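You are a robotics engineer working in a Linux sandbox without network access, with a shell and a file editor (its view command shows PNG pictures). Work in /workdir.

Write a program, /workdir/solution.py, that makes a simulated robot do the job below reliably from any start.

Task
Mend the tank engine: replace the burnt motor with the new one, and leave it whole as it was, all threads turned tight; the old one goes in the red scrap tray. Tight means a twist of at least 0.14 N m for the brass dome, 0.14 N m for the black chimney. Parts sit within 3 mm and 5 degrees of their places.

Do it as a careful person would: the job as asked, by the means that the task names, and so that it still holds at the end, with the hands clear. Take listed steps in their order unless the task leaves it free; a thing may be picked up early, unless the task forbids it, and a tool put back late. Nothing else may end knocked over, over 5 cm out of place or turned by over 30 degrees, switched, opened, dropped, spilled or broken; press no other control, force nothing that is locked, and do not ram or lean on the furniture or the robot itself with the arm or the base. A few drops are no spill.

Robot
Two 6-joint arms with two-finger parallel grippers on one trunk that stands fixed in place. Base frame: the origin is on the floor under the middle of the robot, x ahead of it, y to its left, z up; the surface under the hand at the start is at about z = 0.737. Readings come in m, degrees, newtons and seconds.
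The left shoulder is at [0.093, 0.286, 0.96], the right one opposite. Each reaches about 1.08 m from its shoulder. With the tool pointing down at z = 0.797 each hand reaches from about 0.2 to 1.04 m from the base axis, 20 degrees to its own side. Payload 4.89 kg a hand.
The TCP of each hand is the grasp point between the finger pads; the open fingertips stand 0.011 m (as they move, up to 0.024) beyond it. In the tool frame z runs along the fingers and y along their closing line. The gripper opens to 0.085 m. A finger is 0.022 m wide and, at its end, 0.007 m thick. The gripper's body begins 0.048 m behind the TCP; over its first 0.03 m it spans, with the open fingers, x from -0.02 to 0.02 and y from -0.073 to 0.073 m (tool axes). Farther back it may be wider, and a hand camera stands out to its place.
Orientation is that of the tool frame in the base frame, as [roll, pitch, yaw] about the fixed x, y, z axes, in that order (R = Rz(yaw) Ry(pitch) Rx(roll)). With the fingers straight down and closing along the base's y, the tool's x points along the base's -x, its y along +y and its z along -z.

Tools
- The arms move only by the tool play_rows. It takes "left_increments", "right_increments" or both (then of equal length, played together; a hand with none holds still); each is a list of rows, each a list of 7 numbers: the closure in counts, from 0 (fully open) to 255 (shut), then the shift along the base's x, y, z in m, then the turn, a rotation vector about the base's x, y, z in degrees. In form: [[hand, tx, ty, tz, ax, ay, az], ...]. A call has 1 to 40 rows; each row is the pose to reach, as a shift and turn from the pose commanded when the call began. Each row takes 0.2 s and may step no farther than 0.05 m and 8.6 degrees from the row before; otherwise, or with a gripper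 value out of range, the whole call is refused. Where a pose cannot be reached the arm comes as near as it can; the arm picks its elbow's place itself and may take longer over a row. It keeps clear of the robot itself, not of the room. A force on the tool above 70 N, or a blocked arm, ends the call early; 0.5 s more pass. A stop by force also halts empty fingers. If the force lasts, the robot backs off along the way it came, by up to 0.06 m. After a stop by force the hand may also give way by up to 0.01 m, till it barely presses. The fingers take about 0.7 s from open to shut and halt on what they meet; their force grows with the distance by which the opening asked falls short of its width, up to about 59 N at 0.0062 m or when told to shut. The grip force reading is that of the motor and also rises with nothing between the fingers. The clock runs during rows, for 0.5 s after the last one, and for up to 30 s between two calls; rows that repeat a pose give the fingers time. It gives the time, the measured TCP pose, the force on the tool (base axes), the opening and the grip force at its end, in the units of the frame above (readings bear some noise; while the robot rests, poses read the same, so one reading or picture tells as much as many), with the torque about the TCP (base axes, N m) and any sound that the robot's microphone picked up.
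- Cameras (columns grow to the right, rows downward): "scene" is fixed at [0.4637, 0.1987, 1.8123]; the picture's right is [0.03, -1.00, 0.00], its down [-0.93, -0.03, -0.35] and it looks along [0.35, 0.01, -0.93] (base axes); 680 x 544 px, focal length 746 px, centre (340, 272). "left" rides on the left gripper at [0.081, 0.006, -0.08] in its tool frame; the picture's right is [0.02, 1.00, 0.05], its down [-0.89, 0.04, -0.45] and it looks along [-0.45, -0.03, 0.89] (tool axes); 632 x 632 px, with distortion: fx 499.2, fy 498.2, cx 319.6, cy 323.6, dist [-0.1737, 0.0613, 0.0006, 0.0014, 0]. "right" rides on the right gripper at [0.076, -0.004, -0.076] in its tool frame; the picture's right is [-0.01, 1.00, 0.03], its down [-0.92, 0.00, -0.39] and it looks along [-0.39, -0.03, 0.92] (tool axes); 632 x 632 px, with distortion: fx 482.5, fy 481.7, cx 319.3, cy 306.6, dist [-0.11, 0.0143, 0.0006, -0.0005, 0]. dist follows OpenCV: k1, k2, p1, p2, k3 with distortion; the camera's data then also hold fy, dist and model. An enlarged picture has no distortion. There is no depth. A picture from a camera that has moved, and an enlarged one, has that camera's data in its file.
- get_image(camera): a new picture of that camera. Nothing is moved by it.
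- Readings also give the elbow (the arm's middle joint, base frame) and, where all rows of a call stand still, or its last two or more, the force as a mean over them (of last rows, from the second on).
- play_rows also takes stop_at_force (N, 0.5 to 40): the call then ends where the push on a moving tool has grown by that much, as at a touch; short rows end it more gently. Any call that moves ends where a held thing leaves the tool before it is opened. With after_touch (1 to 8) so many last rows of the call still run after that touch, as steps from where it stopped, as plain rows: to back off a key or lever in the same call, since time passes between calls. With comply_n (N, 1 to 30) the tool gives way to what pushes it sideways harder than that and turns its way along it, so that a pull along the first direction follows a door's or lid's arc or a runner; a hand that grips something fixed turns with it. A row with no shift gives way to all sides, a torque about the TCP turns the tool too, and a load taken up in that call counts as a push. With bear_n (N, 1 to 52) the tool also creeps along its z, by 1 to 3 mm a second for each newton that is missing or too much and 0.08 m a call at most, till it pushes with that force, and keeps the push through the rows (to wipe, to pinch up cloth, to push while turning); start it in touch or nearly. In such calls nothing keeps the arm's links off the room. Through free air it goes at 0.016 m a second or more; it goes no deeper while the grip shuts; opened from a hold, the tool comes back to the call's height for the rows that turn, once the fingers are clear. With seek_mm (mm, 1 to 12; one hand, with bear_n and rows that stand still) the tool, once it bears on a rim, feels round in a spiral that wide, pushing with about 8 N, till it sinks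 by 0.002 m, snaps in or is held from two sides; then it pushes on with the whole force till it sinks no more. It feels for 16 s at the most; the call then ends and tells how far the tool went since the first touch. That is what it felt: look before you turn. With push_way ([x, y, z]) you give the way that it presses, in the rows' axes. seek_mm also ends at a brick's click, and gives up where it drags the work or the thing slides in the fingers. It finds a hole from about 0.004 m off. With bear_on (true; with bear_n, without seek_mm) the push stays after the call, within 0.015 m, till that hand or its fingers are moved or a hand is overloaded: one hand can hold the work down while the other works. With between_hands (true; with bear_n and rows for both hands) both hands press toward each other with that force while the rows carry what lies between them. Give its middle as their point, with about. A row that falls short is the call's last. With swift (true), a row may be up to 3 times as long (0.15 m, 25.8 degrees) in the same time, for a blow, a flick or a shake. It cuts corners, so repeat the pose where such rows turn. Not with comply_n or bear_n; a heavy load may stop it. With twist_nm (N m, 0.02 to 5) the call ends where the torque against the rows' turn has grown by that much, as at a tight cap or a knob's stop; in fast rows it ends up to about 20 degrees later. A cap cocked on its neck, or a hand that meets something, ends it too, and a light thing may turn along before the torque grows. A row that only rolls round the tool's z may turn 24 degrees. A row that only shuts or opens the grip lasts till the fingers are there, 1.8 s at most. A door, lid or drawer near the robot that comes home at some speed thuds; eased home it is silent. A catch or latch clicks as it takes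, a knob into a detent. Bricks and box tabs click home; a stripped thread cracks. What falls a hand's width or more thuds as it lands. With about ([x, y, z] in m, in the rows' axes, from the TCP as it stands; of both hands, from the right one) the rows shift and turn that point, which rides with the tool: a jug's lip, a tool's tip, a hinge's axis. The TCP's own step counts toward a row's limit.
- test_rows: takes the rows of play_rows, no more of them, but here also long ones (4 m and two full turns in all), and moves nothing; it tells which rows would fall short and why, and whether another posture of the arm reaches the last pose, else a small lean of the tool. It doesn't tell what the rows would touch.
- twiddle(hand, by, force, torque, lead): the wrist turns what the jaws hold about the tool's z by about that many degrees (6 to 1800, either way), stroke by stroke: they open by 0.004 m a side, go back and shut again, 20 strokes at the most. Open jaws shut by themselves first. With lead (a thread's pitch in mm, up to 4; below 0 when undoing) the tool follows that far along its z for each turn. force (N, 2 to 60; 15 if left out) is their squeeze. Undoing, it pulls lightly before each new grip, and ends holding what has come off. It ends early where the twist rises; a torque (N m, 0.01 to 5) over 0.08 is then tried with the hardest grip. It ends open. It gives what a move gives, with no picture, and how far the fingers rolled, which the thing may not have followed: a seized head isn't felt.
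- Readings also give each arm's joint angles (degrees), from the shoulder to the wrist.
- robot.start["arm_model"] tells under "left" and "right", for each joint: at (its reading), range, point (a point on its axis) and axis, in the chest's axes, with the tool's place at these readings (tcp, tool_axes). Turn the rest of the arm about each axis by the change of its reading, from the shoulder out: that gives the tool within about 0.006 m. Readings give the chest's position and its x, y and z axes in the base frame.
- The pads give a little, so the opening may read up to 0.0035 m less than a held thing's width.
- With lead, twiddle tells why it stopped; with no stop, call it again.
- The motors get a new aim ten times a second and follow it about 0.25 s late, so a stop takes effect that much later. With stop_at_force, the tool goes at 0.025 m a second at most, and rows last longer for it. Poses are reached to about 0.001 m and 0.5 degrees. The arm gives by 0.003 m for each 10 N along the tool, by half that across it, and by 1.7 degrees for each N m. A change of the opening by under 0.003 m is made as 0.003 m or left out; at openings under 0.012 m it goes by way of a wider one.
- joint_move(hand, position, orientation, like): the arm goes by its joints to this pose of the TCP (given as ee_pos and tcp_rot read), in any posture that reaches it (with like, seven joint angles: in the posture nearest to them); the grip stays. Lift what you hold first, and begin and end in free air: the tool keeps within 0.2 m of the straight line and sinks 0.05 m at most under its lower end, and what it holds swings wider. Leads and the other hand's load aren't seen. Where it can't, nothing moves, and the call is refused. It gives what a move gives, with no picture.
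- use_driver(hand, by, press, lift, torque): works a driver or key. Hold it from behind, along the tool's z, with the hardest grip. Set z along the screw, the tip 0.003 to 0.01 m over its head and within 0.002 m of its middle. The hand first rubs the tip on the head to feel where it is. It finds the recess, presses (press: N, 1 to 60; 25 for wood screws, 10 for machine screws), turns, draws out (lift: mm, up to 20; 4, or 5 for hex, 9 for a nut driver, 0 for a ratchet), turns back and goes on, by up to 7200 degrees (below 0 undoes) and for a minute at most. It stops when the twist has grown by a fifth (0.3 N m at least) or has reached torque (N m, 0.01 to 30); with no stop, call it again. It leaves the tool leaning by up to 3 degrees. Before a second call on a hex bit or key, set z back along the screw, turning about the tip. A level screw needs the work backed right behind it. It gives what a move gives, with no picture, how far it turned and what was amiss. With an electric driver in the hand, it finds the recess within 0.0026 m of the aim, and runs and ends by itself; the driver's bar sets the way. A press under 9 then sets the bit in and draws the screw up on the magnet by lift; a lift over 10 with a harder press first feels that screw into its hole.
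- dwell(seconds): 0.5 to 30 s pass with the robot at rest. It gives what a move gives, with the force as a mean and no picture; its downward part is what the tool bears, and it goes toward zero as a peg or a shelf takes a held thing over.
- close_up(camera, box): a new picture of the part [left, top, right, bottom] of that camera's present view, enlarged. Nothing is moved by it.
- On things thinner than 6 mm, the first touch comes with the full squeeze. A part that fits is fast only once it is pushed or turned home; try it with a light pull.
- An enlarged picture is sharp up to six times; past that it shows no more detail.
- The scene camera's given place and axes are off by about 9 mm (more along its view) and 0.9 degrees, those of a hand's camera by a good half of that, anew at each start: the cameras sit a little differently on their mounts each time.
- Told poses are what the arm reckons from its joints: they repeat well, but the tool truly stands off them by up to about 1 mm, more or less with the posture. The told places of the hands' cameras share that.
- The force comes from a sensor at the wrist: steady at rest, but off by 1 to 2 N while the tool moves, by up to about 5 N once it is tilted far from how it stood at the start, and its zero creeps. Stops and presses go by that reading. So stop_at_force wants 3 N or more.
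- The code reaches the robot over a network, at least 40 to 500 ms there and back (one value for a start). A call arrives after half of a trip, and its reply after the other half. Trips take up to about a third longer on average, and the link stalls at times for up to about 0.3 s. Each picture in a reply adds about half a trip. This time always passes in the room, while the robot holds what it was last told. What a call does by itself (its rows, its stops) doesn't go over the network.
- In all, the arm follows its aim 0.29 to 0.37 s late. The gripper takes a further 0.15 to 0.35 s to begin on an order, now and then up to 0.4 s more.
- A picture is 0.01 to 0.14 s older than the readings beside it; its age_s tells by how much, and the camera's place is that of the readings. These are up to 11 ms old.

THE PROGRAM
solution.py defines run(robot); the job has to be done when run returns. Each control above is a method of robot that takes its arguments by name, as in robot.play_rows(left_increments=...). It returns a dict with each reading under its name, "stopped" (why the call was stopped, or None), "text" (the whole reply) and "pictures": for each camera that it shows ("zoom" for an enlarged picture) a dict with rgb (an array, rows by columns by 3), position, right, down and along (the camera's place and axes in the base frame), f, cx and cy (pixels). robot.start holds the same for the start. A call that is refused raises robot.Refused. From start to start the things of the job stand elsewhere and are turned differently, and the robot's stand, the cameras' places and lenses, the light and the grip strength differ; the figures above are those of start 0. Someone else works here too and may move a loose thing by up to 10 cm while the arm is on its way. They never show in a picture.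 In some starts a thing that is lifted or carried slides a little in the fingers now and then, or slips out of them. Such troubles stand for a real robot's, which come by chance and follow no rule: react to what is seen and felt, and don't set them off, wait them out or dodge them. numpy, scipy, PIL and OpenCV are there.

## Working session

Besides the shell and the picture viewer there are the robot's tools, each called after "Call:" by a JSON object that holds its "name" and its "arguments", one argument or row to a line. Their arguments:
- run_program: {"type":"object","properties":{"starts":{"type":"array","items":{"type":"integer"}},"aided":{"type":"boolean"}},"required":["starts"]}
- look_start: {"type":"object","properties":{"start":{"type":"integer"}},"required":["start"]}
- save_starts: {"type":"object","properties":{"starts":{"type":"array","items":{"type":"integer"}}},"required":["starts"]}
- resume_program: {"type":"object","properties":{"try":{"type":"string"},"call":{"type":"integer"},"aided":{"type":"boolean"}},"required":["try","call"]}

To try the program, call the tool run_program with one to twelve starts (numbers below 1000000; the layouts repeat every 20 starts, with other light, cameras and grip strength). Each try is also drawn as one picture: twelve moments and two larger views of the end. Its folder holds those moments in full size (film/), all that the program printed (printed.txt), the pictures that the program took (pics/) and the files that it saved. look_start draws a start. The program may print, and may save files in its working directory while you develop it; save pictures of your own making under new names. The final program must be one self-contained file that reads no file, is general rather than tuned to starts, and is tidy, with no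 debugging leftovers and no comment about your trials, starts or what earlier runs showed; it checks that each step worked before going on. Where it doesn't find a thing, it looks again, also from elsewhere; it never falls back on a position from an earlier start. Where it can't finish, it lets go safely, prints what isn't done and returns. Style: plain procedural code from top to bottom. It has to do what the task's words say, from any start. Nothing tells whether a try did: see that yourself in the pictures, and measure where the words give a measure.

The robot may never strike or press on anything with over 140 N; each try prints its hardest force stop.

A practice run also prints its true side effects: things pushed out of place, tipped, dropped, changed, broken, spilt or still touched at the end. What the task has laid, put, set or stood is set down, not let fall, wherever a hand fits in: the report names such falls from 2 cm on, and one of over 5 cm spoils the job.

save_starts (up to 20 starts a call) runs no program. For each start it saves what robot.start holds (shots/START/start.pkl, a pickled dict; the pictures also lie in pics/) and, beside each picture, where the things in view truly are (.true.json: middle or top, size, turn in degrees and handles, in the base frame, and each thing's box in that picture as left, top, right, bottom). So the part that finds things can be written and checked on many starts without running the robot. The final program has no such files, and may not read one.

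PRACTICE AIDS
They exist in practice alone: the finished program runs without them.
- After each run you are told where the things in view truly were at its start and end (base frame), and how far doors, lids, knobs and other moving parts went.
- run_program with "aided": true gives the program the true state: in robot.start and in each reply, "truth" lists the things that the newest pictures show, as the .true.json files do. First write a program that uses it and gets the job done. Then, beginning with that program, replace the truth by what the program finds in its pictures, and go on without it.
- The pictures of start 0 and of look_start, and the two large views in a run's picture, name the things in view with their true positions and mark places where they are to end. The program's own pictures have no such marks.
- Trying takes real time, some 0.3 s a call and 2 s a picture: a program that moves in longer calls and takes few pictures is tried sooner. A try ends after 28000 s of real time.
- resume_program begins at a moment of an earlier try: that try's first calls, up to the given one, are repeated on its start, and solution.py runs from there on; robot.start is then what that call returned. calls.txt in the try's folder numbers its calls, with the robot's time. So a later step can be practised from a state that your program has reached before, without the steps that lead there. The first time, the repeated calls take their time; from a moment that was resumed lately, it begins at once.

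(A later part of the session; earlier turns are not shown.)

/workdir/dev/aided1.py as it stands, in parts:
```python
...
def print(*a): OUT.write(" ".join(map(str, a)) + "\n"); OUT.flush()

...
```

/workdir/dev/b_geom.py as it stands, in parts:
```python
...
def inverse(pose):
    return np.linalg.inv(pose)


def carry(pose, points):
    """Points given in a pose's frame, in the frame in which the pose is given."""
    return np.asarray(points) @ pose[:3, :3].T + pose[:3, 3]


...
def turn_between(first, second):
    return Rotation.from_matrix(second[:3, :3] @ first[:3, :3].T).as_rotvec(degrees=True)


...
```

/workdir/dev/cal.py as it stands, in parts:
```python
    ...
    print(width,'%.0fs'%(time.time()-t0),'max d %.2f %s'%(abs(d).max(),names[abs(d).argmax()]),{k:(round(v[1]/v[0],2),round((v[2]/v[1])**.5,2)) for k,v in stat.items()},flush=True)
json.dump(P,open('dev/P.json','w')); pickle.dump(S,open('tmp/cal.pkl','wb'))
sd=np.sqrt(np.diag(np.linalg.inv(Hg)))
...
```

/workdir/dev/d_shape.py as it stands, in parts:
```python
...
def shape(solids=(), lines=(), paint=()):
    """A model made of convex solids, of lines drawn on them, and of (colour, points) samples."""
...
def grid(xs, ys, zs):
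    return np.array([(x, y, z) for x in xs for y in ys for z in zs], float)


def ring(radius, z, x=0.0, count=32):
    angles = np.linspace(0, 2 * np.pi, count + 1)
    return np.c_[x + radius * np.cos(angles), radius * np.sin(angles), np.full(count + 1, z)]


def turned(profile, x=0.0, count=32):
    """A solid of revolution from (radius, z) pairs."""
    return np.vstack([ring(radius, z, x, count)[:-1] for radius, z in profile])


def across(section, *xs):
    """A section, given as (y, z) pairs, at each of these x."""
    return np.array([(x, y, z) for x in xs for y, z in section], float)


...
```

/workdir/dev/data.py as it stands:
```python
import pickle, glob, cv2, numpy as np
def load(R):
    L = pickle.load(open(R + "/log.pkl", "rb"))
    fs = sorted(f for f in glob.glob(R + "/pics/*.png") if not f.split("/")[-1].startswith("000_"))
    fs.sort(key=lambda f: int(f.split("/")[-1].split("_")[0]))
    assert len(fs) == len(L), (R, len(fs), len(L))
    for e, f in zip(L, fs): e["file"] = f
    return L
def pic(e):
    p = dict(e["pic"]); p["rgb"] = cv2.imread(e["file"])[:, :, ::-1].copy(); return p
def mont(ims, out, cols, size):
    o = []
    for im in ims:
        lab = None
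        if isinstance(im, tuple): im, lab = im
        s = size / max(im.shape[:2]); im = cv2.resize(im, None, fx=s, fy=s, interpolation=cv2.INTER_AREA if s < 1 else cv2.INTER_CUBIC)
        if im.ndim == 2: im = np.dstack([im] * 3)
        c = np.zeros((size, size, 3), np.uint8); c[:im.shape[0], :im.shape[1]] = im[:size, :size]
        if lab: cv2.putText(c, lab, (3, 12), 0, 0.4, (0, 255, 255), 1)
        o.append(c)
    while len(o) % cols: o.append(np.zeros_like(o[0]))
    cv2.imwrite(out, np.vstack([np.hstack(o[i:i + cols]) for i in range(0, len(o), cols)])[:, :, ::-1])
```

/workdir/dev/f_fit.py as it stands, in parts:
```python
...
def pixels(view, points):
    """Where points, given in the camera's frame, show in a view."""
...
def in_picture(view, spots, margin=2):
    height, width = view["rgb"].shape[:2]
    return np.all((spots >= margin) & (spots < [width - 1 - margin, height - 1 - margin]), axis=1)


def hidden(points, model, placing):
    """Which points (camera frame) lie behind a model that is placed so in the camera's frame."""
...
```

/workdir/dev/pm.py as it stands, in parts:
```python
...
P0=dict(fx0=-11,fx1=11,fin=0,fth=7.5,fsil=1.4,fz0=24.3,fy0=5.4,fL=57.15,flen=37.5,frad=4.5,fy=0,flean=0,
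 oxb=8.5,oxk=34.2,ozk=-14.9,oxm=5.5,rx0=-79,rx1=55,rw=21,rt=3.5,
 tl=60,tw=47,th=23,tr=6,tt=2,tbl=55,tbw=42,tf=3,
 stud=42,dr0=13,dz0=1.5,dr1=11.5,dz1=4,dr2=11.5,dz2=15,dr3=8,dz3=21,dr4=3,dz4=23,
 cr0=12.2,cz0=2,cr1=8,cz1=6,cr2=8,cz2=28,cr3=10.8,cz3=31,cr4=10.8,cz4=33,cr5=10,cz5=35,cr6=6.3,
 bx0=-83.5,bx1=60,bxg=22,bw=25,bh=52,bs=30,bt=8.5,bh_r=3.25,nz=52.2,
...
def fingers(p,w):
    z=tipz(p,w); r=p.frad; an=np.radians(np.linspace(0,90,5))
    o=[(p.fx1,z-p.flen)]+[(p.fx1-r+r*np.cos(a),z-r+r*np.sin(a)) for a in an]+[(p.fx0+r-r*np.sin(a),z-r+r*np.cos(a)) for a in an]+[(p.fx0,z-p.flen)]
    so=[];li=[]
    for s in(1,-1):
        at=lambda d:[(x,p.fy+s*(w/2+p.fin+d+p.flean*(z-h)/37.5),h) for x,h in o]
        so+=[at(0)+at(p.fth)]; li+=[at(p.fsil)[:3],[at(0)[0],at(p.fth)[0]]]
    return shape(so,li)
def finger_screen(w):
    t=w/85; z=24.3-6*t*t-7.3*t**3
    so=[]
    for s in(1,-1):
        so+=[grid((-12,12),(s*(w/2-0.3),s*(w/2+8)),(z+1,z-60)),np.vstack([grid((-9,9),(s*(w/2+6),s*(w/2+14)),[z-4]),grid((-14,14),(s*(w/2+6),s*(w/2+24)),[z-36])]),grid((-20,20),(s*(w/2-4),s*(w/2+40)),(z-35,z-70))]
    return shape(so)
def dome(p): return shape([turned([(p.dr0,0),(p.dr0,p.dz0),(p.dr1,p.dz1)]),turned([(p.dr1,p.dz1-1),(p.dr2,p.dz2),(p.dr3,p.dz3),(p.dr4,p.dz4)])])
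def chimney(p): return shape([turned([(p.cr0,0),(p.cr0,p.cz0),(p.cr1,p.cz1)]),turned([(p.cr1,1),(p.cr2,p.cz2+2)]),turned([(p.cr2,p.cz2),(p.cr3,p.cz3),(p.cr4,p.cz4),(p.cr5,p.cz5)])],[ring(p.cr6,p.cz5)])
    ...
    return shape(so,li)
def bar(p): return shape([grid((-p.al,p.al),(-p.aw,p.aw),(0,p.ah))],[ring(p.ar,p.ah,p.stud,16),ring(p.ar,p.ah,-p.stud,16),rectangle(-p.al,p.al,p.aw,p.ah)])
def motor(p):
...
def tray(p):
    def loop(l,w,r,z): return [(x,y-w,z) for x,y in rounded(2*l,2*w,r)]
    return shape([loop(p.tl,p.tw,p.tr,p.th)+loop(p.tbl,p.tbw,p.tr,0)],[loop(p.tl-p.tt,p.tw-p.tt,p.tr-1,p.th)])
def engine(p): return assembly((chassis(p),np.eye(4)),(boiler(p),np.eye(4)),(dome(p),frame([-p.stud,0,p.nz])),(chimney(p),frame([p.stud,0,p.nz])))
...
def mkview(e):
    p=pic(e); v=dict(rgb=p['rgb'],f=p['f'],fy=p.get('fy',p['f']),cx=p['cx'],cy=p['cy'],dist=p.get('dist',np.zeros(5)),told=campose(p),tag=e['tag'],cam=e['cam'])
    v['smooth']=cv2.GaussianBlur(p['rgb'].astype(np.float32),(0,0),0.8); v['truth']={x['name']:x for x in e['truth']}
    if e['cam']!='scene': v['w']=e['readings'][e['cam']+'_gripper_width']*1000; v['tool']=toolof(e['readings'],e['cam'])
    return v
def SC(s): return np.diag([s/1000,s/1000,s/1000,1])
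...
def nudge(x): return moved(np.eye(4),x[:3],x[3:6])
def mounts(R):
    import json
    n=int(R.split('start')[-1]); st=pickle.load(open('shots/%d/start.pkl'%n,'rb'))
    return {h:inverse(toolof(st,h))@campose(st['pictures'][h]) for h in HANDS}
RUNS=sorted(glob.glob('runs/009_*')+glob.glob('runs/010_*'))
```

View /workdir/tmp/m.png

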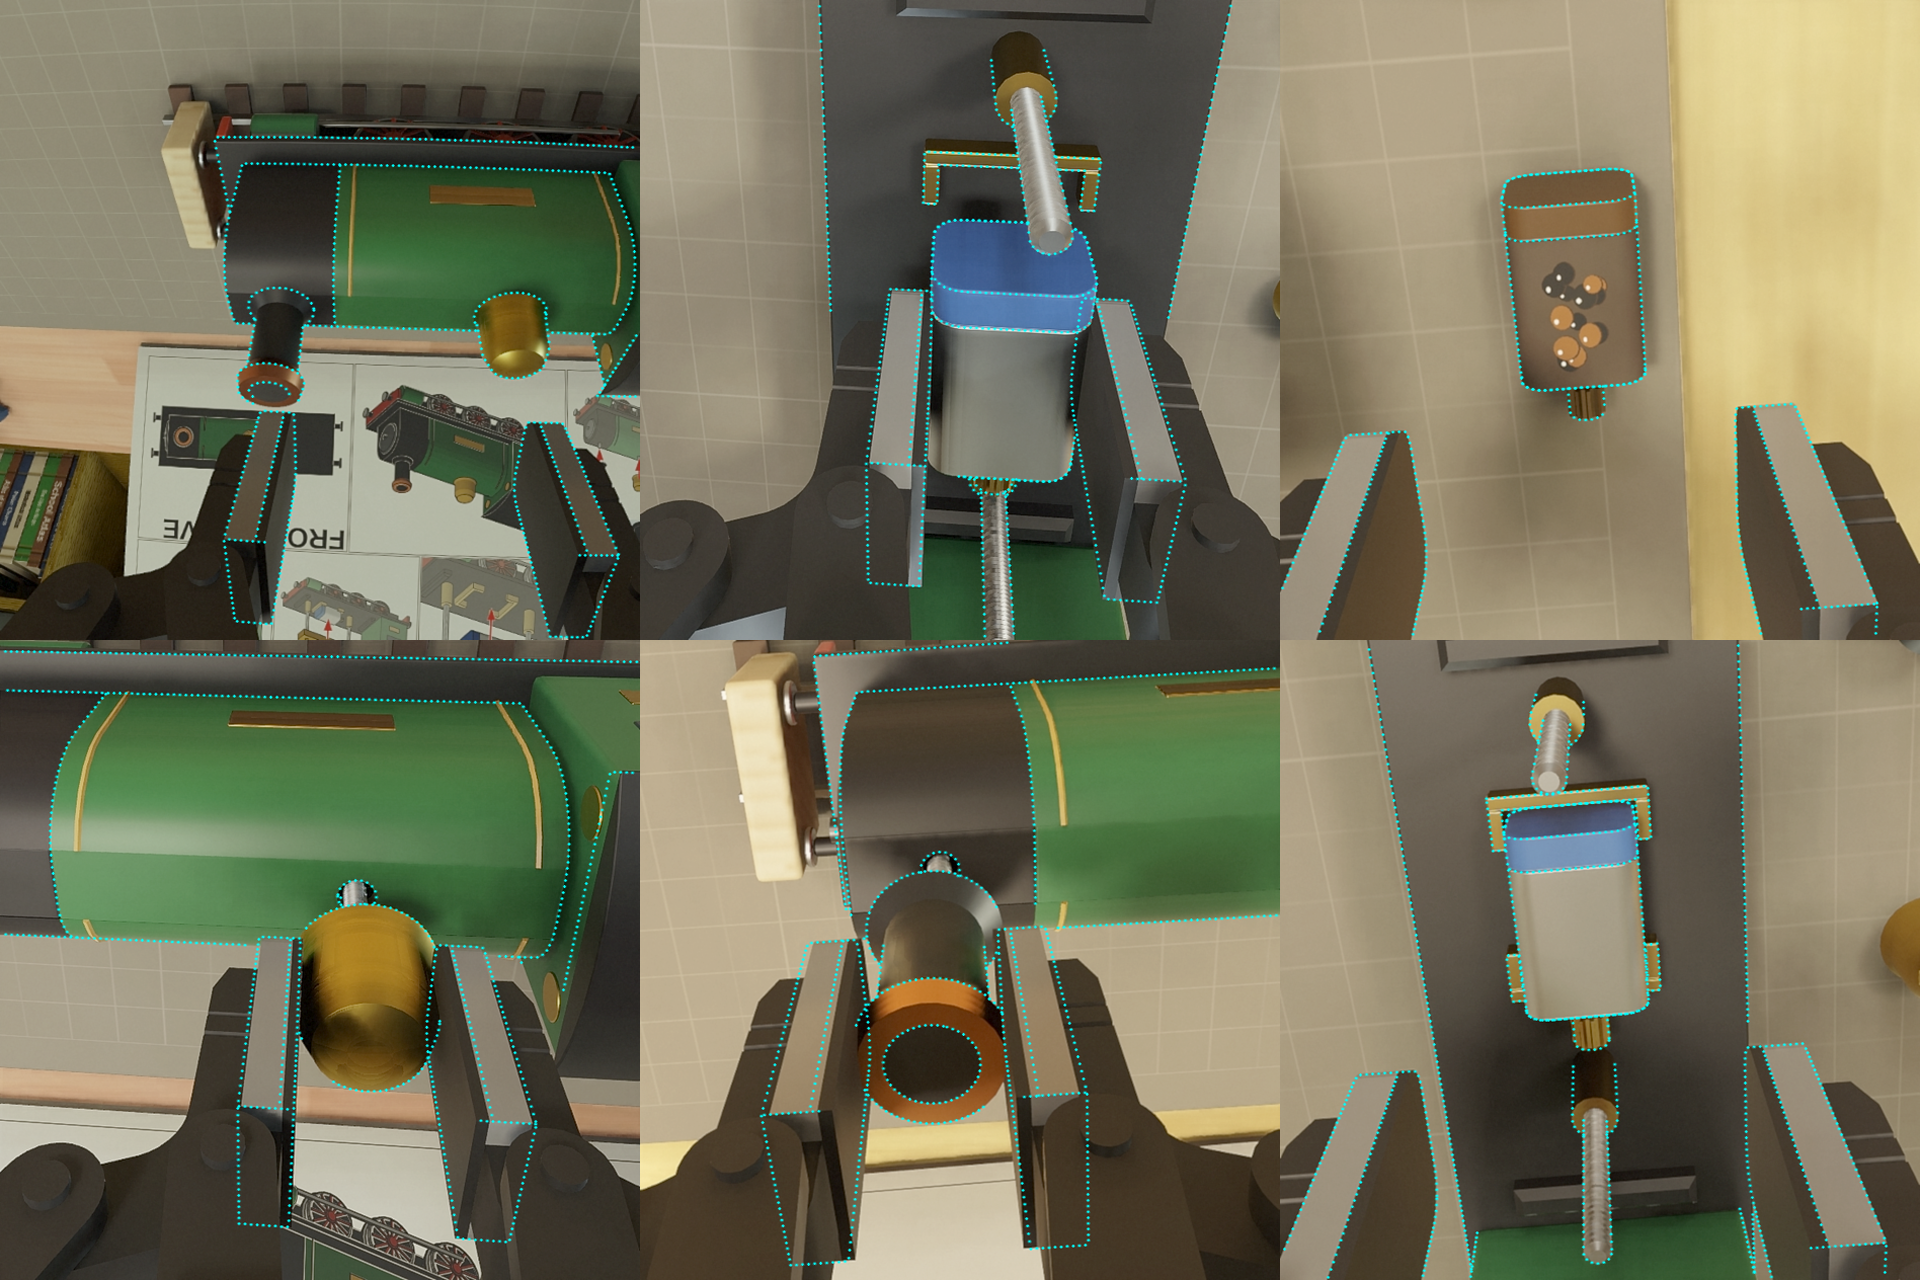

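```bash
cd /workdir && python - <<'E'
import json
s=open('dev/pm.py').read()
a=s.index("def dome(p)"); b=s.index("def bar(p)")
s=s[:a]+'''def dome(p): return shape([turned([(p.dr0,0),(p.dr1,p.dz1)]),turned([(p.dr1,1),(p.dr1,p.dz2),(p.dr3,p.dz3),(p.dr4,p.dz4)])],[ring(p.dr3,p.dz3)])
def chimney(p): return shape([turned([(p.cr0,0),(p.cr1,p.cz1)]),turned([(p.cr1,1),(p.cr2,p.cz3+1)]),turned([(p.cr3,p.cz3),(p.cr5,p.cz5)])],[ring(p.cr6,p.cz5),ring(p.cr5,p.cz5)])
def bsec(p):
    top=np.arccos(p.bt/p.bw)
    h=[(p.bw,0)]+[(p.bw*np.cos(a),p.bs+(p.bh-p.bs)*np.sin(a)/np.sin(top)) for a in np.linspace(0,top,8)]
    return h+[(-y,z) for y,z in h[::-1]]
def boiler(p): return shape([across(bsec(p),p.bx0,p.bx1)],[across(bsec(p),p.bxg),ring(p.bh_r,p.bh,p.stud,16),ring(p.bh_r,p.bh,-p.stud,16)])
def chassis(p):
    so=[grid((p.kx0,p.kx1),(-p.kw,p.kw),(-p.kt,0)),grid((p.cabb,p.cabx),(-p.cabw,p.cabw),(0,p.roofz)),
        across([(p.roofw*t,p.rooft-(p.rooft-p.roofz)*t*t) for t in np.linspace(-1,1,9)],p.roofb,p.roofx)]
    li=[]
    for x in(-p.stud,p.stud):
        so+=[turned([(p.pr,0),(p.pr,p.pz)],x,16),turned([(p.sr,p.pz),(p.sr,p.sz-p.st),(p.sr-p.st,p.sz)],x,16)]; li+=[ring(p.pr,p.pz,x,16)]
    for x,s in((p.ux0,-1),(p.ux1,1)):
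        o=x+s*p.ut; e=x-s*p.ul; a=p.uw; b=p.uw+p.ut
        li+=[[(q,r,p.uz) for q,r in[(o,b),(o,-b),(e,-b),(e,-a),(x,-a),(x,a),(e,a),(e,b),(o,b)]]]
    return shape(so,li)
'''+s[b:]
s=s.replace("],[loop(p.tl-p.tt,p.tw-p.tt,p.tr-1,p.th)])","])")
open('dev/pm.py','w').write(s)
P=json.load(open('dev/P.json')); P.update(dr1=11.6,dz1=4,bt=8.5,kt=0.6,cabb=-136,roofb=-139,st=.6,dz4=22.5,dr0=13.2,cr0=12.2); json.dump(P,open('dev/P.json','w'))
E
OMP_NUM_THREADS=1 timeout 570 python dev/cal.py 1.5 1.2 1 1 .8 .8 .6 .6 2>&1 | sed 's/np.float64//g' | tail -12
cat > tmp/v3.py <<'E'
import sys,time; sys.path.insert(0,'dev')
from pm import *
p=NS(**P0); S=pickle.load(open('tmp/cal.pkl','rb')); out=[]
for R in RUNS:
    L=load(R); V=[mkview(e) for e in L[:6]]; h=V[0]['cam']; M=mounts(R)[h]; Mt=M@S[R]['D']
    for sub in ((0,1,2),(3,4,5),(1,5),(1,),(4,),range(6)):
        fi=[(V[i],fingers(p,V[i]['w']),lambda x:inverse(M@nudge(x))@SC(1),[]) for i in sub]
        x,sh=fit(fi,[.005,.005,.012]+[.5]*3,0.012)
        Er=M@nudge(x)@inverse(Mt)
        out.append(np.r_[(carry(Er,[0,0,.02])-[0,0,.02])*1000,(carry(Er,[0,0,.1])-[0,0,.1])*1000,turn_between(np.eye(4),Er),np.mean(sh)])
out=np.array(out).reshape(len(RUNS),6,-1)
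print('rms',np.sqrt((out**2).mean(0)).round(2),'max',abs(out).max(0).round(2),'mean',out.mean(0).round(2),out[:,:,-1].min(0),sep='\n')
E
python tmp/v3.py
```

```text
0.6 19s max d 0.31 tbl {'fingers': ((0.73), (0.08)), 'engine': ((0.7), (0.19)), 'dome': ((0.73), (0.08)), 'chassis': ((0.76), (0.12)), 'boiler': ((0.71), (0.15)), 'chimney': ((0.76), (0.06)), 'bar': ((0.78), (0.13)), 'old motor': ((0.7), (0.1)), 'new motor': ((0.76), (0.1)), 'tray': ((0.75), (0.09))}
fx0=-10.89 fin=0.07 fth=6.64 fsil=1.58 fz0=24.55 fy0=5.65 flen=37.50 frad=4.76 fy=-0.04 flean=-0.00 oxb=8.50? oxk=34.20? ozk=-14.90? oxm=5.50? rx0=-79.00? rx1=55.00? rw=21.00? rt=3.50? tl=60.50 tw=46.61 th=24.91? tr=8.03? tt=0.01? tbl=53.98? tbw=41.02? tf=3.00? dr0=13.16 dz0=0.15? dr1=11.70 dz1=2.81? dr2=11.62? dz2=15.16 dr3=9.27 dz3=21.00 dr4=3.00? dz4=22.50? cr0=12.18 cz0=0.26? cr1=8.77 cz1=5.26? cr2=8.77 cz2=29.84? cr3=11.36 cz3=31.04 cr4=10.43? cz4=35.36? cr5=10.44 cz5=35.37 cr6=6.77 bx0=-83.87 bx1=61.49 bxg=22.54 bw=25.29 bh=52.25 bs=28.71 bt=9.55 bh_r=4.04 nz=52.80 kx0=-138.63? kx1=70.86 kw=35.90 cabx=-87.00 cabw=32.72 cabz=61.98? roofx=-84.95 roofw=35.76 roofz=64.57 rooft=73.06? pr=4.89 pz=20.88 sr=2.46 sz=61.26? st=0.95? ux0=-18.34 ux1=22.30 uw=13.53 ut=2.70 uz=5.72 ul=8.64 al=53.50 aw=10.66 ah=11.64 ar=3.21 ml=19.35 mw=25.32 mh=20.43 mr=4.95 mc=12.68 mp0=-22.91? mp1=-30.63 mpr=3.97 kt=0.49 cabb=-136.34? roofb=-138.87?
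dome 140 [ 0.06 -0.11  0.02 -0.01  0.02  0.  ] [0.33 0.35 0.19 0.1  0.08 0.01]
chimney 128 [ 0.02  0.01 -0.01 -0.03 -0.02 -0.  ] [0.37 0.31 0.21 0.17 0.19 0.01]
boiler 261 [-0.26 -0.02  0.09  0.01 -0.05 -0.01] [0.35 0.37 0.35 0.08 0.14 0.23]
bar 174 [ 0.05  0.02 -0.04  0.   -0.03 -0.  ] [0.3  0.43 0.25 0.06 0.14 0.19]
old motor 78 [ 0.19 -0.02  0.03  0.    0.1   0.  ] [0.49 0.35 0.31 0.08 0.18 0.16]
new motor 77 [-0.04 -0.05 -0.08 -0.   -0.07  0.01] [0.41 0.35 0.28 0.07 0.15 0.14]
chassis 342 [-0.12  0.02 -0.02  0.    0.    0.01] [0.5  0.39 0.26 0.04 0.05 0.24]
engine 96 [-0.  0. -0. -0.  0.  0.] [0.08 0.12 0.05 0.   0.   0.  ]
tray 30 [-0.02 -0.23 -0.    0.02  0.01 -0.01] [0.59 0.52 0.66 0.03 0.04 0.16]
[(-0.0069), (-0.0069), (-0.0073), (-0.0028), (-0.0074), (-0.0004), (-0.0074), (-0.0028), (-0.0065), (-0.0069), (-0.0058), (-0.0076), (-0.0083), (-0.0073), (-0.0078), (-0.0084)]
rms
[[0.09 0.03 0.14 0.26 0.1  0.14 0.06 0.16 0.06 0.89]
 [0.11 0.02 5.58 0.23 0.11 5.58 0.06 0.13 0.07 0.87]
 [0.11 0.03 0.15 0.21 0.12 0.15 0.07 0.13 0.05 0.86]
 [0.25 0.04 0.27 0.32 0.15 0.27 0.08 0.15 0.09 0.86]
 [0.29 0.05 5.61 0.29 0.21 5.61 0.12 0.2  0.08 0.83]
 [0.07 0.02 0.11 0.19 0.11 0.11 0.06 0.13 0.05 0.89]]
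max
[[ 0.18  0.05  0.41  0.39  0.23  0.4   0.13  0.25  0.12  0.96]
 [ 0.22  0.04 22.32  0.49  0.22 22.32  0.14  0.22  0.2   0.95]
 [ 0.22  0.06  0.32  0.42  0.25  0.32  0.15  0.27  0.1   0.94]
 [ 0.44  0.09  0.43  0.51  0.28  0.43  0.18  0.32  0.16  0.95]
 [ 0.63  0.13 22.23  0.7   0.56 22.23  0.31  0.31  0.15  0.93]
 [ 0.12  0.05  0.24  0.33  0.24  0.24  0.14  0.2   0.12  0.95]]
mean
[[-0.01  0.    0.1   0.15  0.    0.1   0.    0.12 -0.01  0.89]
 [-0.    0.    1.44  0.11 -0.01  1.44  0.01  0.08  0.01  0.86]
 [ 0.01 -0.    0.02  0.06 -0.01  0.02  0.01  0.03 -0.    0.86]
 [ 0.07 -0.   -0.03  0.11 -0.02 -0.03  0.01  0.03 -0.01  0.86]
 [ 0.03 -0.    1.23  0.09 -0.04  1.23  0.03  0.04  0.    0.82]
 [-0.02  0.    0.07  0.09 -0.01  0.07  0.01  0.08 -0.    0.89]]
[0.83370319 0.50120088 0.82141572 0.81490416 0.55652726 0.8434875 ]
```

```bash
cd /workdir && cat > tmp/v4.py <<'E'
import sys,time,json; sys.path.insert(0,'dev')
from pm import *
for n in range(20):
    T={}
    for f in glob.glob('shots/%d/pics/*.true.json'%n):
        j=json.load(open(f)); 
        for x in (j if isinstance(j,list) else j.get('things',j)): T[x['name']]=x
    g=lambda k,f:T.get(k,{}).get(f)
    st=pickle.load(open('shots/%d/start.pkl'%n,'rb'))
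    print(n,g('tank engine chassis','size'),g('red scrap tray','size'),g('engine project board','size'),g('engine project board','foot_top_z'),g('brass dome','size'),st['left_ee_pos'][2],st['right_ee_pos'][2],[(k[:14],x.get('foot_top_z',[0,0])[1]) for k,x in T.items() if x.get('foot_top_z',[0,0])[1]>0.92])
S=pickle.load(open('tmp/cal.pkl','rb'))
print([(R[9:],round(r['s'],3)) for R,r in S.items()])
print(st['text'][:1500]); print(list(st))
E
python tmp/v4.py | sed 's/np.float64//g'
```

```text
0 None None None None [0.027, 0.027, 0.024] 1.088 1.0458 []
1 [0.225, 0.071, 0.113] [0.121, 0.095, 0.024] None None [0.026, 0.026, 0.023] 1.1022 1.0854 []
2 [0.226, 0.071, 0.114] None None None [0.026, 0.026, 0.023] 1.0865 1.0509 []
3 [0.219, 0.069, 0.11] [0.123, 0.096, 0.022] [0.741, 0.278, 0.057] [0.747, 0.803] [0.025, 0.025, 0.022] 1.0812 1.0843 []
4 [0.228, 0.071, 0.115] [0.124, 0.097, 0.022] None None [0.026, 0.026, 0.023] 1.0887 1.0549 []
5 [0.231, 0.072, 0.116] None None None [0.026, 0.026, 0.023] 1.1192 1.103 []
6 [0.229, 0.072, 0.115] [0.129, 0.1, 0.023] [0.778, 0.292, 0.059] [0.746, 0.805] [0.026, 0.026, 0.023] 1.0653 1.064 []
7 None [0.121, 0.098, 0.023] None None [0.027, 0.027, 0.024] 1.1524 1.1377 []
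8 [0.225, 0.071, 0.113] [0.12, 0.099, 0.023] [0.764, 0.286, 0.058] [0.731, 0.789] [0.026, 0.026, 0.023] 1.0644 1.036 []
9 [0.225, 0.071, 0.113] [0.123, 0.099, 0.023] [0.762, 0.286, 0.058] [0.739, 0.798] [0.026, 0.026, 0.023] 1.0517 1.0679 []
10 [0.223, 0.07, 0.112] [0.123, 0.093, 0.023] None None [0.026, 0.026, 0.023] 1.1352 1.105 []
11 [0.223, 0.07, 0.112] None None None [0.025, 0.025, 0.023] 1.1574 1.1045 []
12 [0.218, 0.068, 0.11] [0.122, 0.096, 0.024] None None [0.025, 0.025, 0.022] 1.0444 1.1387 []
13 [0.225, 0.071, 0.113] [0.123, 0.098, 0.022] [0.764, 0.286, 0.058] [0.742, 0.8] [0.026, 0.026, 0.023] 1.0854 1.0675 []
14 [0.223, 0.07, 0.112] [0.123, 0.096, 0.024] [0.756, 0.284, 0.058] [0.733, 0.79] [0.026, 0.026, 0.023] 1.0407 1.0447 []
15 [0.219, 0.069, 0.11] [0.12, 0.094, 0.024] None None [0.025, 0.025, 0.022] 1.1304 1.1239 []
16 [0.226, 0.071, 0.114] None None None [0.026, 0.026, 0.023] 1.143 1.1165 []
17 [0.232, 0.073, 0.117] None None None [0.027, 0.027, 0.024] 1.0718 1.1211 []
18 [0.22, 0.069, 0.11] [0.125, 0.099, 0.023] [0.744, 0.279, 0.057] [0.743, 0.8] [0.025, 0.025, 0.022] 1.0945 1.0959 []
19 None None None None [0.025, 0.025, 0.022] 1.0712 1.0632 []
[('start1', (0.98)), ('start13', (0.98)), ('start7', (1.019)), ('start8', (0.984)), ('start10', (0.973)), ('start11', (0.973)), ('start15', (0.953)), ('start16', (0.984)), ('start17', (1.013)), ('start19', (0.953)), ('start2', (0.981)), ('start3', (0.952)), ('start4', (0.992)), ('start5', (1.006)), ('start6', (0.999)), ('start9', (0.978))]
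clock: 0.0
left_ee_pos: [0.5093, 0.2337, 1.0712]
left_tcp_rot: [-179.9, 0.0, -180.0]
left_force: [0.0, -0.2, 0.1]
left_moment: [0.04, 0.0, 0.01]
left_gripper_width: 0.0851
left_grip_force: 0.0
left_joint angles: [6.5, -2.4, 0.0, 102.9, 100.4, 89.9, 6.5]
left_elbow: [0.0409, 0.415, 1.385]
right_ee_pos: [0.5358, -0.1626, 1.0632]
right_tcp_rot: [-180.0, 0.0, 180.0]
right_force: [0.0, -0.2, 0.1]
right_moment: [0.02, 0.0, 0.0]
right_gripper_width: 0.0851
right_grip_force: 0.1
right_joint angles: [14.1, 5.4, 0.0, 96.1, 101.5, 90.0, 14.1]
right_elbow: [0.097, -0.403, 1.3828]
chest position: [0.0, 0.0001, 0.9599]
chest axes: [[1.0, 0.0, 0.0], [0.0, 1.0, 0.0], [0.0, 0.0, 1.0]]
['stopped', 'text', 'clock', 'left_ee_pos', 'left_tcp_rot', 'left_force', 'left_moment', 'left_gripper_width', 'left_grip_force', 'left_joint angles', 'left_elbow', 'right_ee_pos', 'right_tcp_rot', 'right_force', 'right_moment', 'right_gripper_width', 'right_grip_force', 'right_joint angles', 'right_elbow', 'chest position', 'chest axes', 'pictures', 'arm_model']
```

```bash
cd /workdir && cat > tmp/v5.py <<'E'
import sys,time,json; sys.path.insert(0,'dev')
from pm import *
S=pickle.load(open('tmp/cal.pkl','rb')); p=NS(**P0)
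FN={'dome':dome,'chimney':chimney,'boiler':boiler,'bar':bar,'old motor':motor,'new motor':motor,'chassis':chassis,'engine':engine,'tray':tray}; MD={k:f(p) for k,f in FN.items()}
PT={'dome':{'dome':np.vstack([ring(11.7,9,0,8),ring(5,22,0,4)])},'chimney':{'copper':ring(8.6,35.4,0,8),'chblack':np.vstack([ring(3,35.4,0,4),ring(8.8,15,0,8)])},
'boiler':{'green':grid((-70,-20,0),(-6,6),[52.3]),'bblack':grid((28,55),(-6,6),[52.3])},'bar':{'bar':grid((-30,-10,10,30),(-5,5),[11.7])},
'old motor':{'burnt':grid((-16,9,16),(-6,6),[20.5])},'new motor':{'blue':grid([16],(-6,0,6),[20.5]),'steel':grid((-12,0,6),(-5,5),[20.5])},'chassis':{'deck':grid((-60,0,60),(-30,30),[0])},'tray':{'red':grid((-40,0,40),(-30,30),[25])}}
C={}
for R,r in S.items():
    L=load(R); M=mounts(R)[r['h']]@r['D']
    for vw in r['views']:
        v=mkview(LL:=L[vw['i']]); Cm=v['told']@r['D']
        for ob in vw['objs']:
            T=inverse(Cm)@ob['T']@nudge(ob['x']*ob['sl'])@SC(r['s'])
            for k,pts in PT.get(ob['n'],{}).items():
                c=carry(T,pts); q=pixels(v,c); ok=in_picture(v,q)&~hidden(c,MD[ob['n']],T)&~hidden(c,finger_screen(v['w']),inverse(M)@SC(1))
                for o2 in vw['objs']:
                    if o2 is not ob: ok&=~hidden(c,MD[o2['n']],inverse(Cm)@o2['T']@SC(r['s']))
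                q=q[ok].round().astype(int); C.setdefault(k,[]).extend(v['smooth'][q[:,1],q[:,0]])
for k,c in C.items():
    c=np.array(c,np.float32); h=cv2.cvtColor(c[None]/255,cv2.COLOR_RGB2HSV)[0]; hue=(h[:,0]+60)%360-60; sat=(c.max(1)-c.min(1))/(c.max(1)+20)
    print('%8s'%k,len(c),'hue',np.percentile(hue,[2,10,50,90,98]).round(),'sat',np.percentile(sat,[2,10,50,90,98]).round(2),'val',np.percentile(c.max(1),[2,10,50,90,98]).round())
E
python tmp/v5.py
```

```text
    dome 1235 hue [22. 27. 34. 50. 85.] sat [0.19 0.47 0.65 0.75 0.83] val [  9.  32. 105. 187. 239.]
    deck 1028 hue [-34.  -4.  26.  50.  93.] sat [0.03 0.05 0.12 0.24 0.31] val [ 26.  35.  60.  97. 117.]
   green 1207 hue [ 79. 101. 116. 132. 152.] sat [0.08 0.19 0.4  0.47 0.53] val [ 54.  79. 115. 151. 179.]
  bblack 843 hue [-34.  -2.  22.  44. 108.] sat [0.02 0.06 0.12 0.23 0.28] val [ 35.  45.  66.  95. 111.]
  copper 1048 hue [12. 14. 20. 28. 35.] sat [0.53 0.61 0.69 0.75 0.79] val [ 49.  70. 129. 205. 229.]
 chblack 1199 hue [-6. 15. 26. 42. 72.] sat [0.08 0.11 0.23 0.35 0.45] val [ 12.  20.  51.  99. 130.]
     bar 1353 hue [31. 34. 38. 45. 48.] sat [0.45 0.54 0.64 0.74 0.79] val [ 81. 100. 136. 177. 204.]
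   burnt 417 hue [ 9. 14. 22. 30. 33.] sat [0.16 0.23 0.34 0.54 0.62] val [ 23.  35.  85. 114. 128.]
     red 60 hue [1. 3. 4. 7. 8.] sat [0.53 0.64 0.73 0.8  0.81] val [ 87. 110. 158. 196. 240.]
    blue 227 hue [209. 213. 218. 225. 227.] sat [0.19 0.35 0.55 0.61 0.65] val [ 76.  89. 160. 194. 215.]
   steel 453 hue [ -3.  20.  37. 116. 213.] sat [0.01 0.04 0.13 0.29 0.41] val [ 89. 108. 147. 243. 255.]
```

```bash
cd /workdir && ls runs/002_start0/pics runs/003_start0/pics | head -40; python - <<'E'
import sys; sys.path.insert(0,'dev')
from data import *
fs=sorted(glob.glob('runs/002_start0/pics/*.png'))
print(len(fs))
mont([(cv2.imread(f)[:,:,::-1],f[-14:]) for f in fs[:12]],'tmp/m.png',6,250)
E
```

```text
runs/002_start0/pics:
000_left.json
000_left.png
000_right.json
000_right.png
000_scene.json
000_scene.png
001_zoom.json
001_zoom.png
002_zoom.json
002_zoom.png
004_left.json
004_left.png
007_left.json
007_left.png
009_left.json
009_left.png
011_left.json
011_left.png
014_left.json
014_left.png
015_zoom.json
015_zoom.png
016_zoom.json
016_zoom.png

runs/003_start0/pics:
000_left.json
000_left.png
000_right.json
000_right.png
000_scene.json
000_scene.png
004_left.json
004_left.png
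006_left.json
006_left.png
009_left.json
009_left.png
012_left.json
12
```

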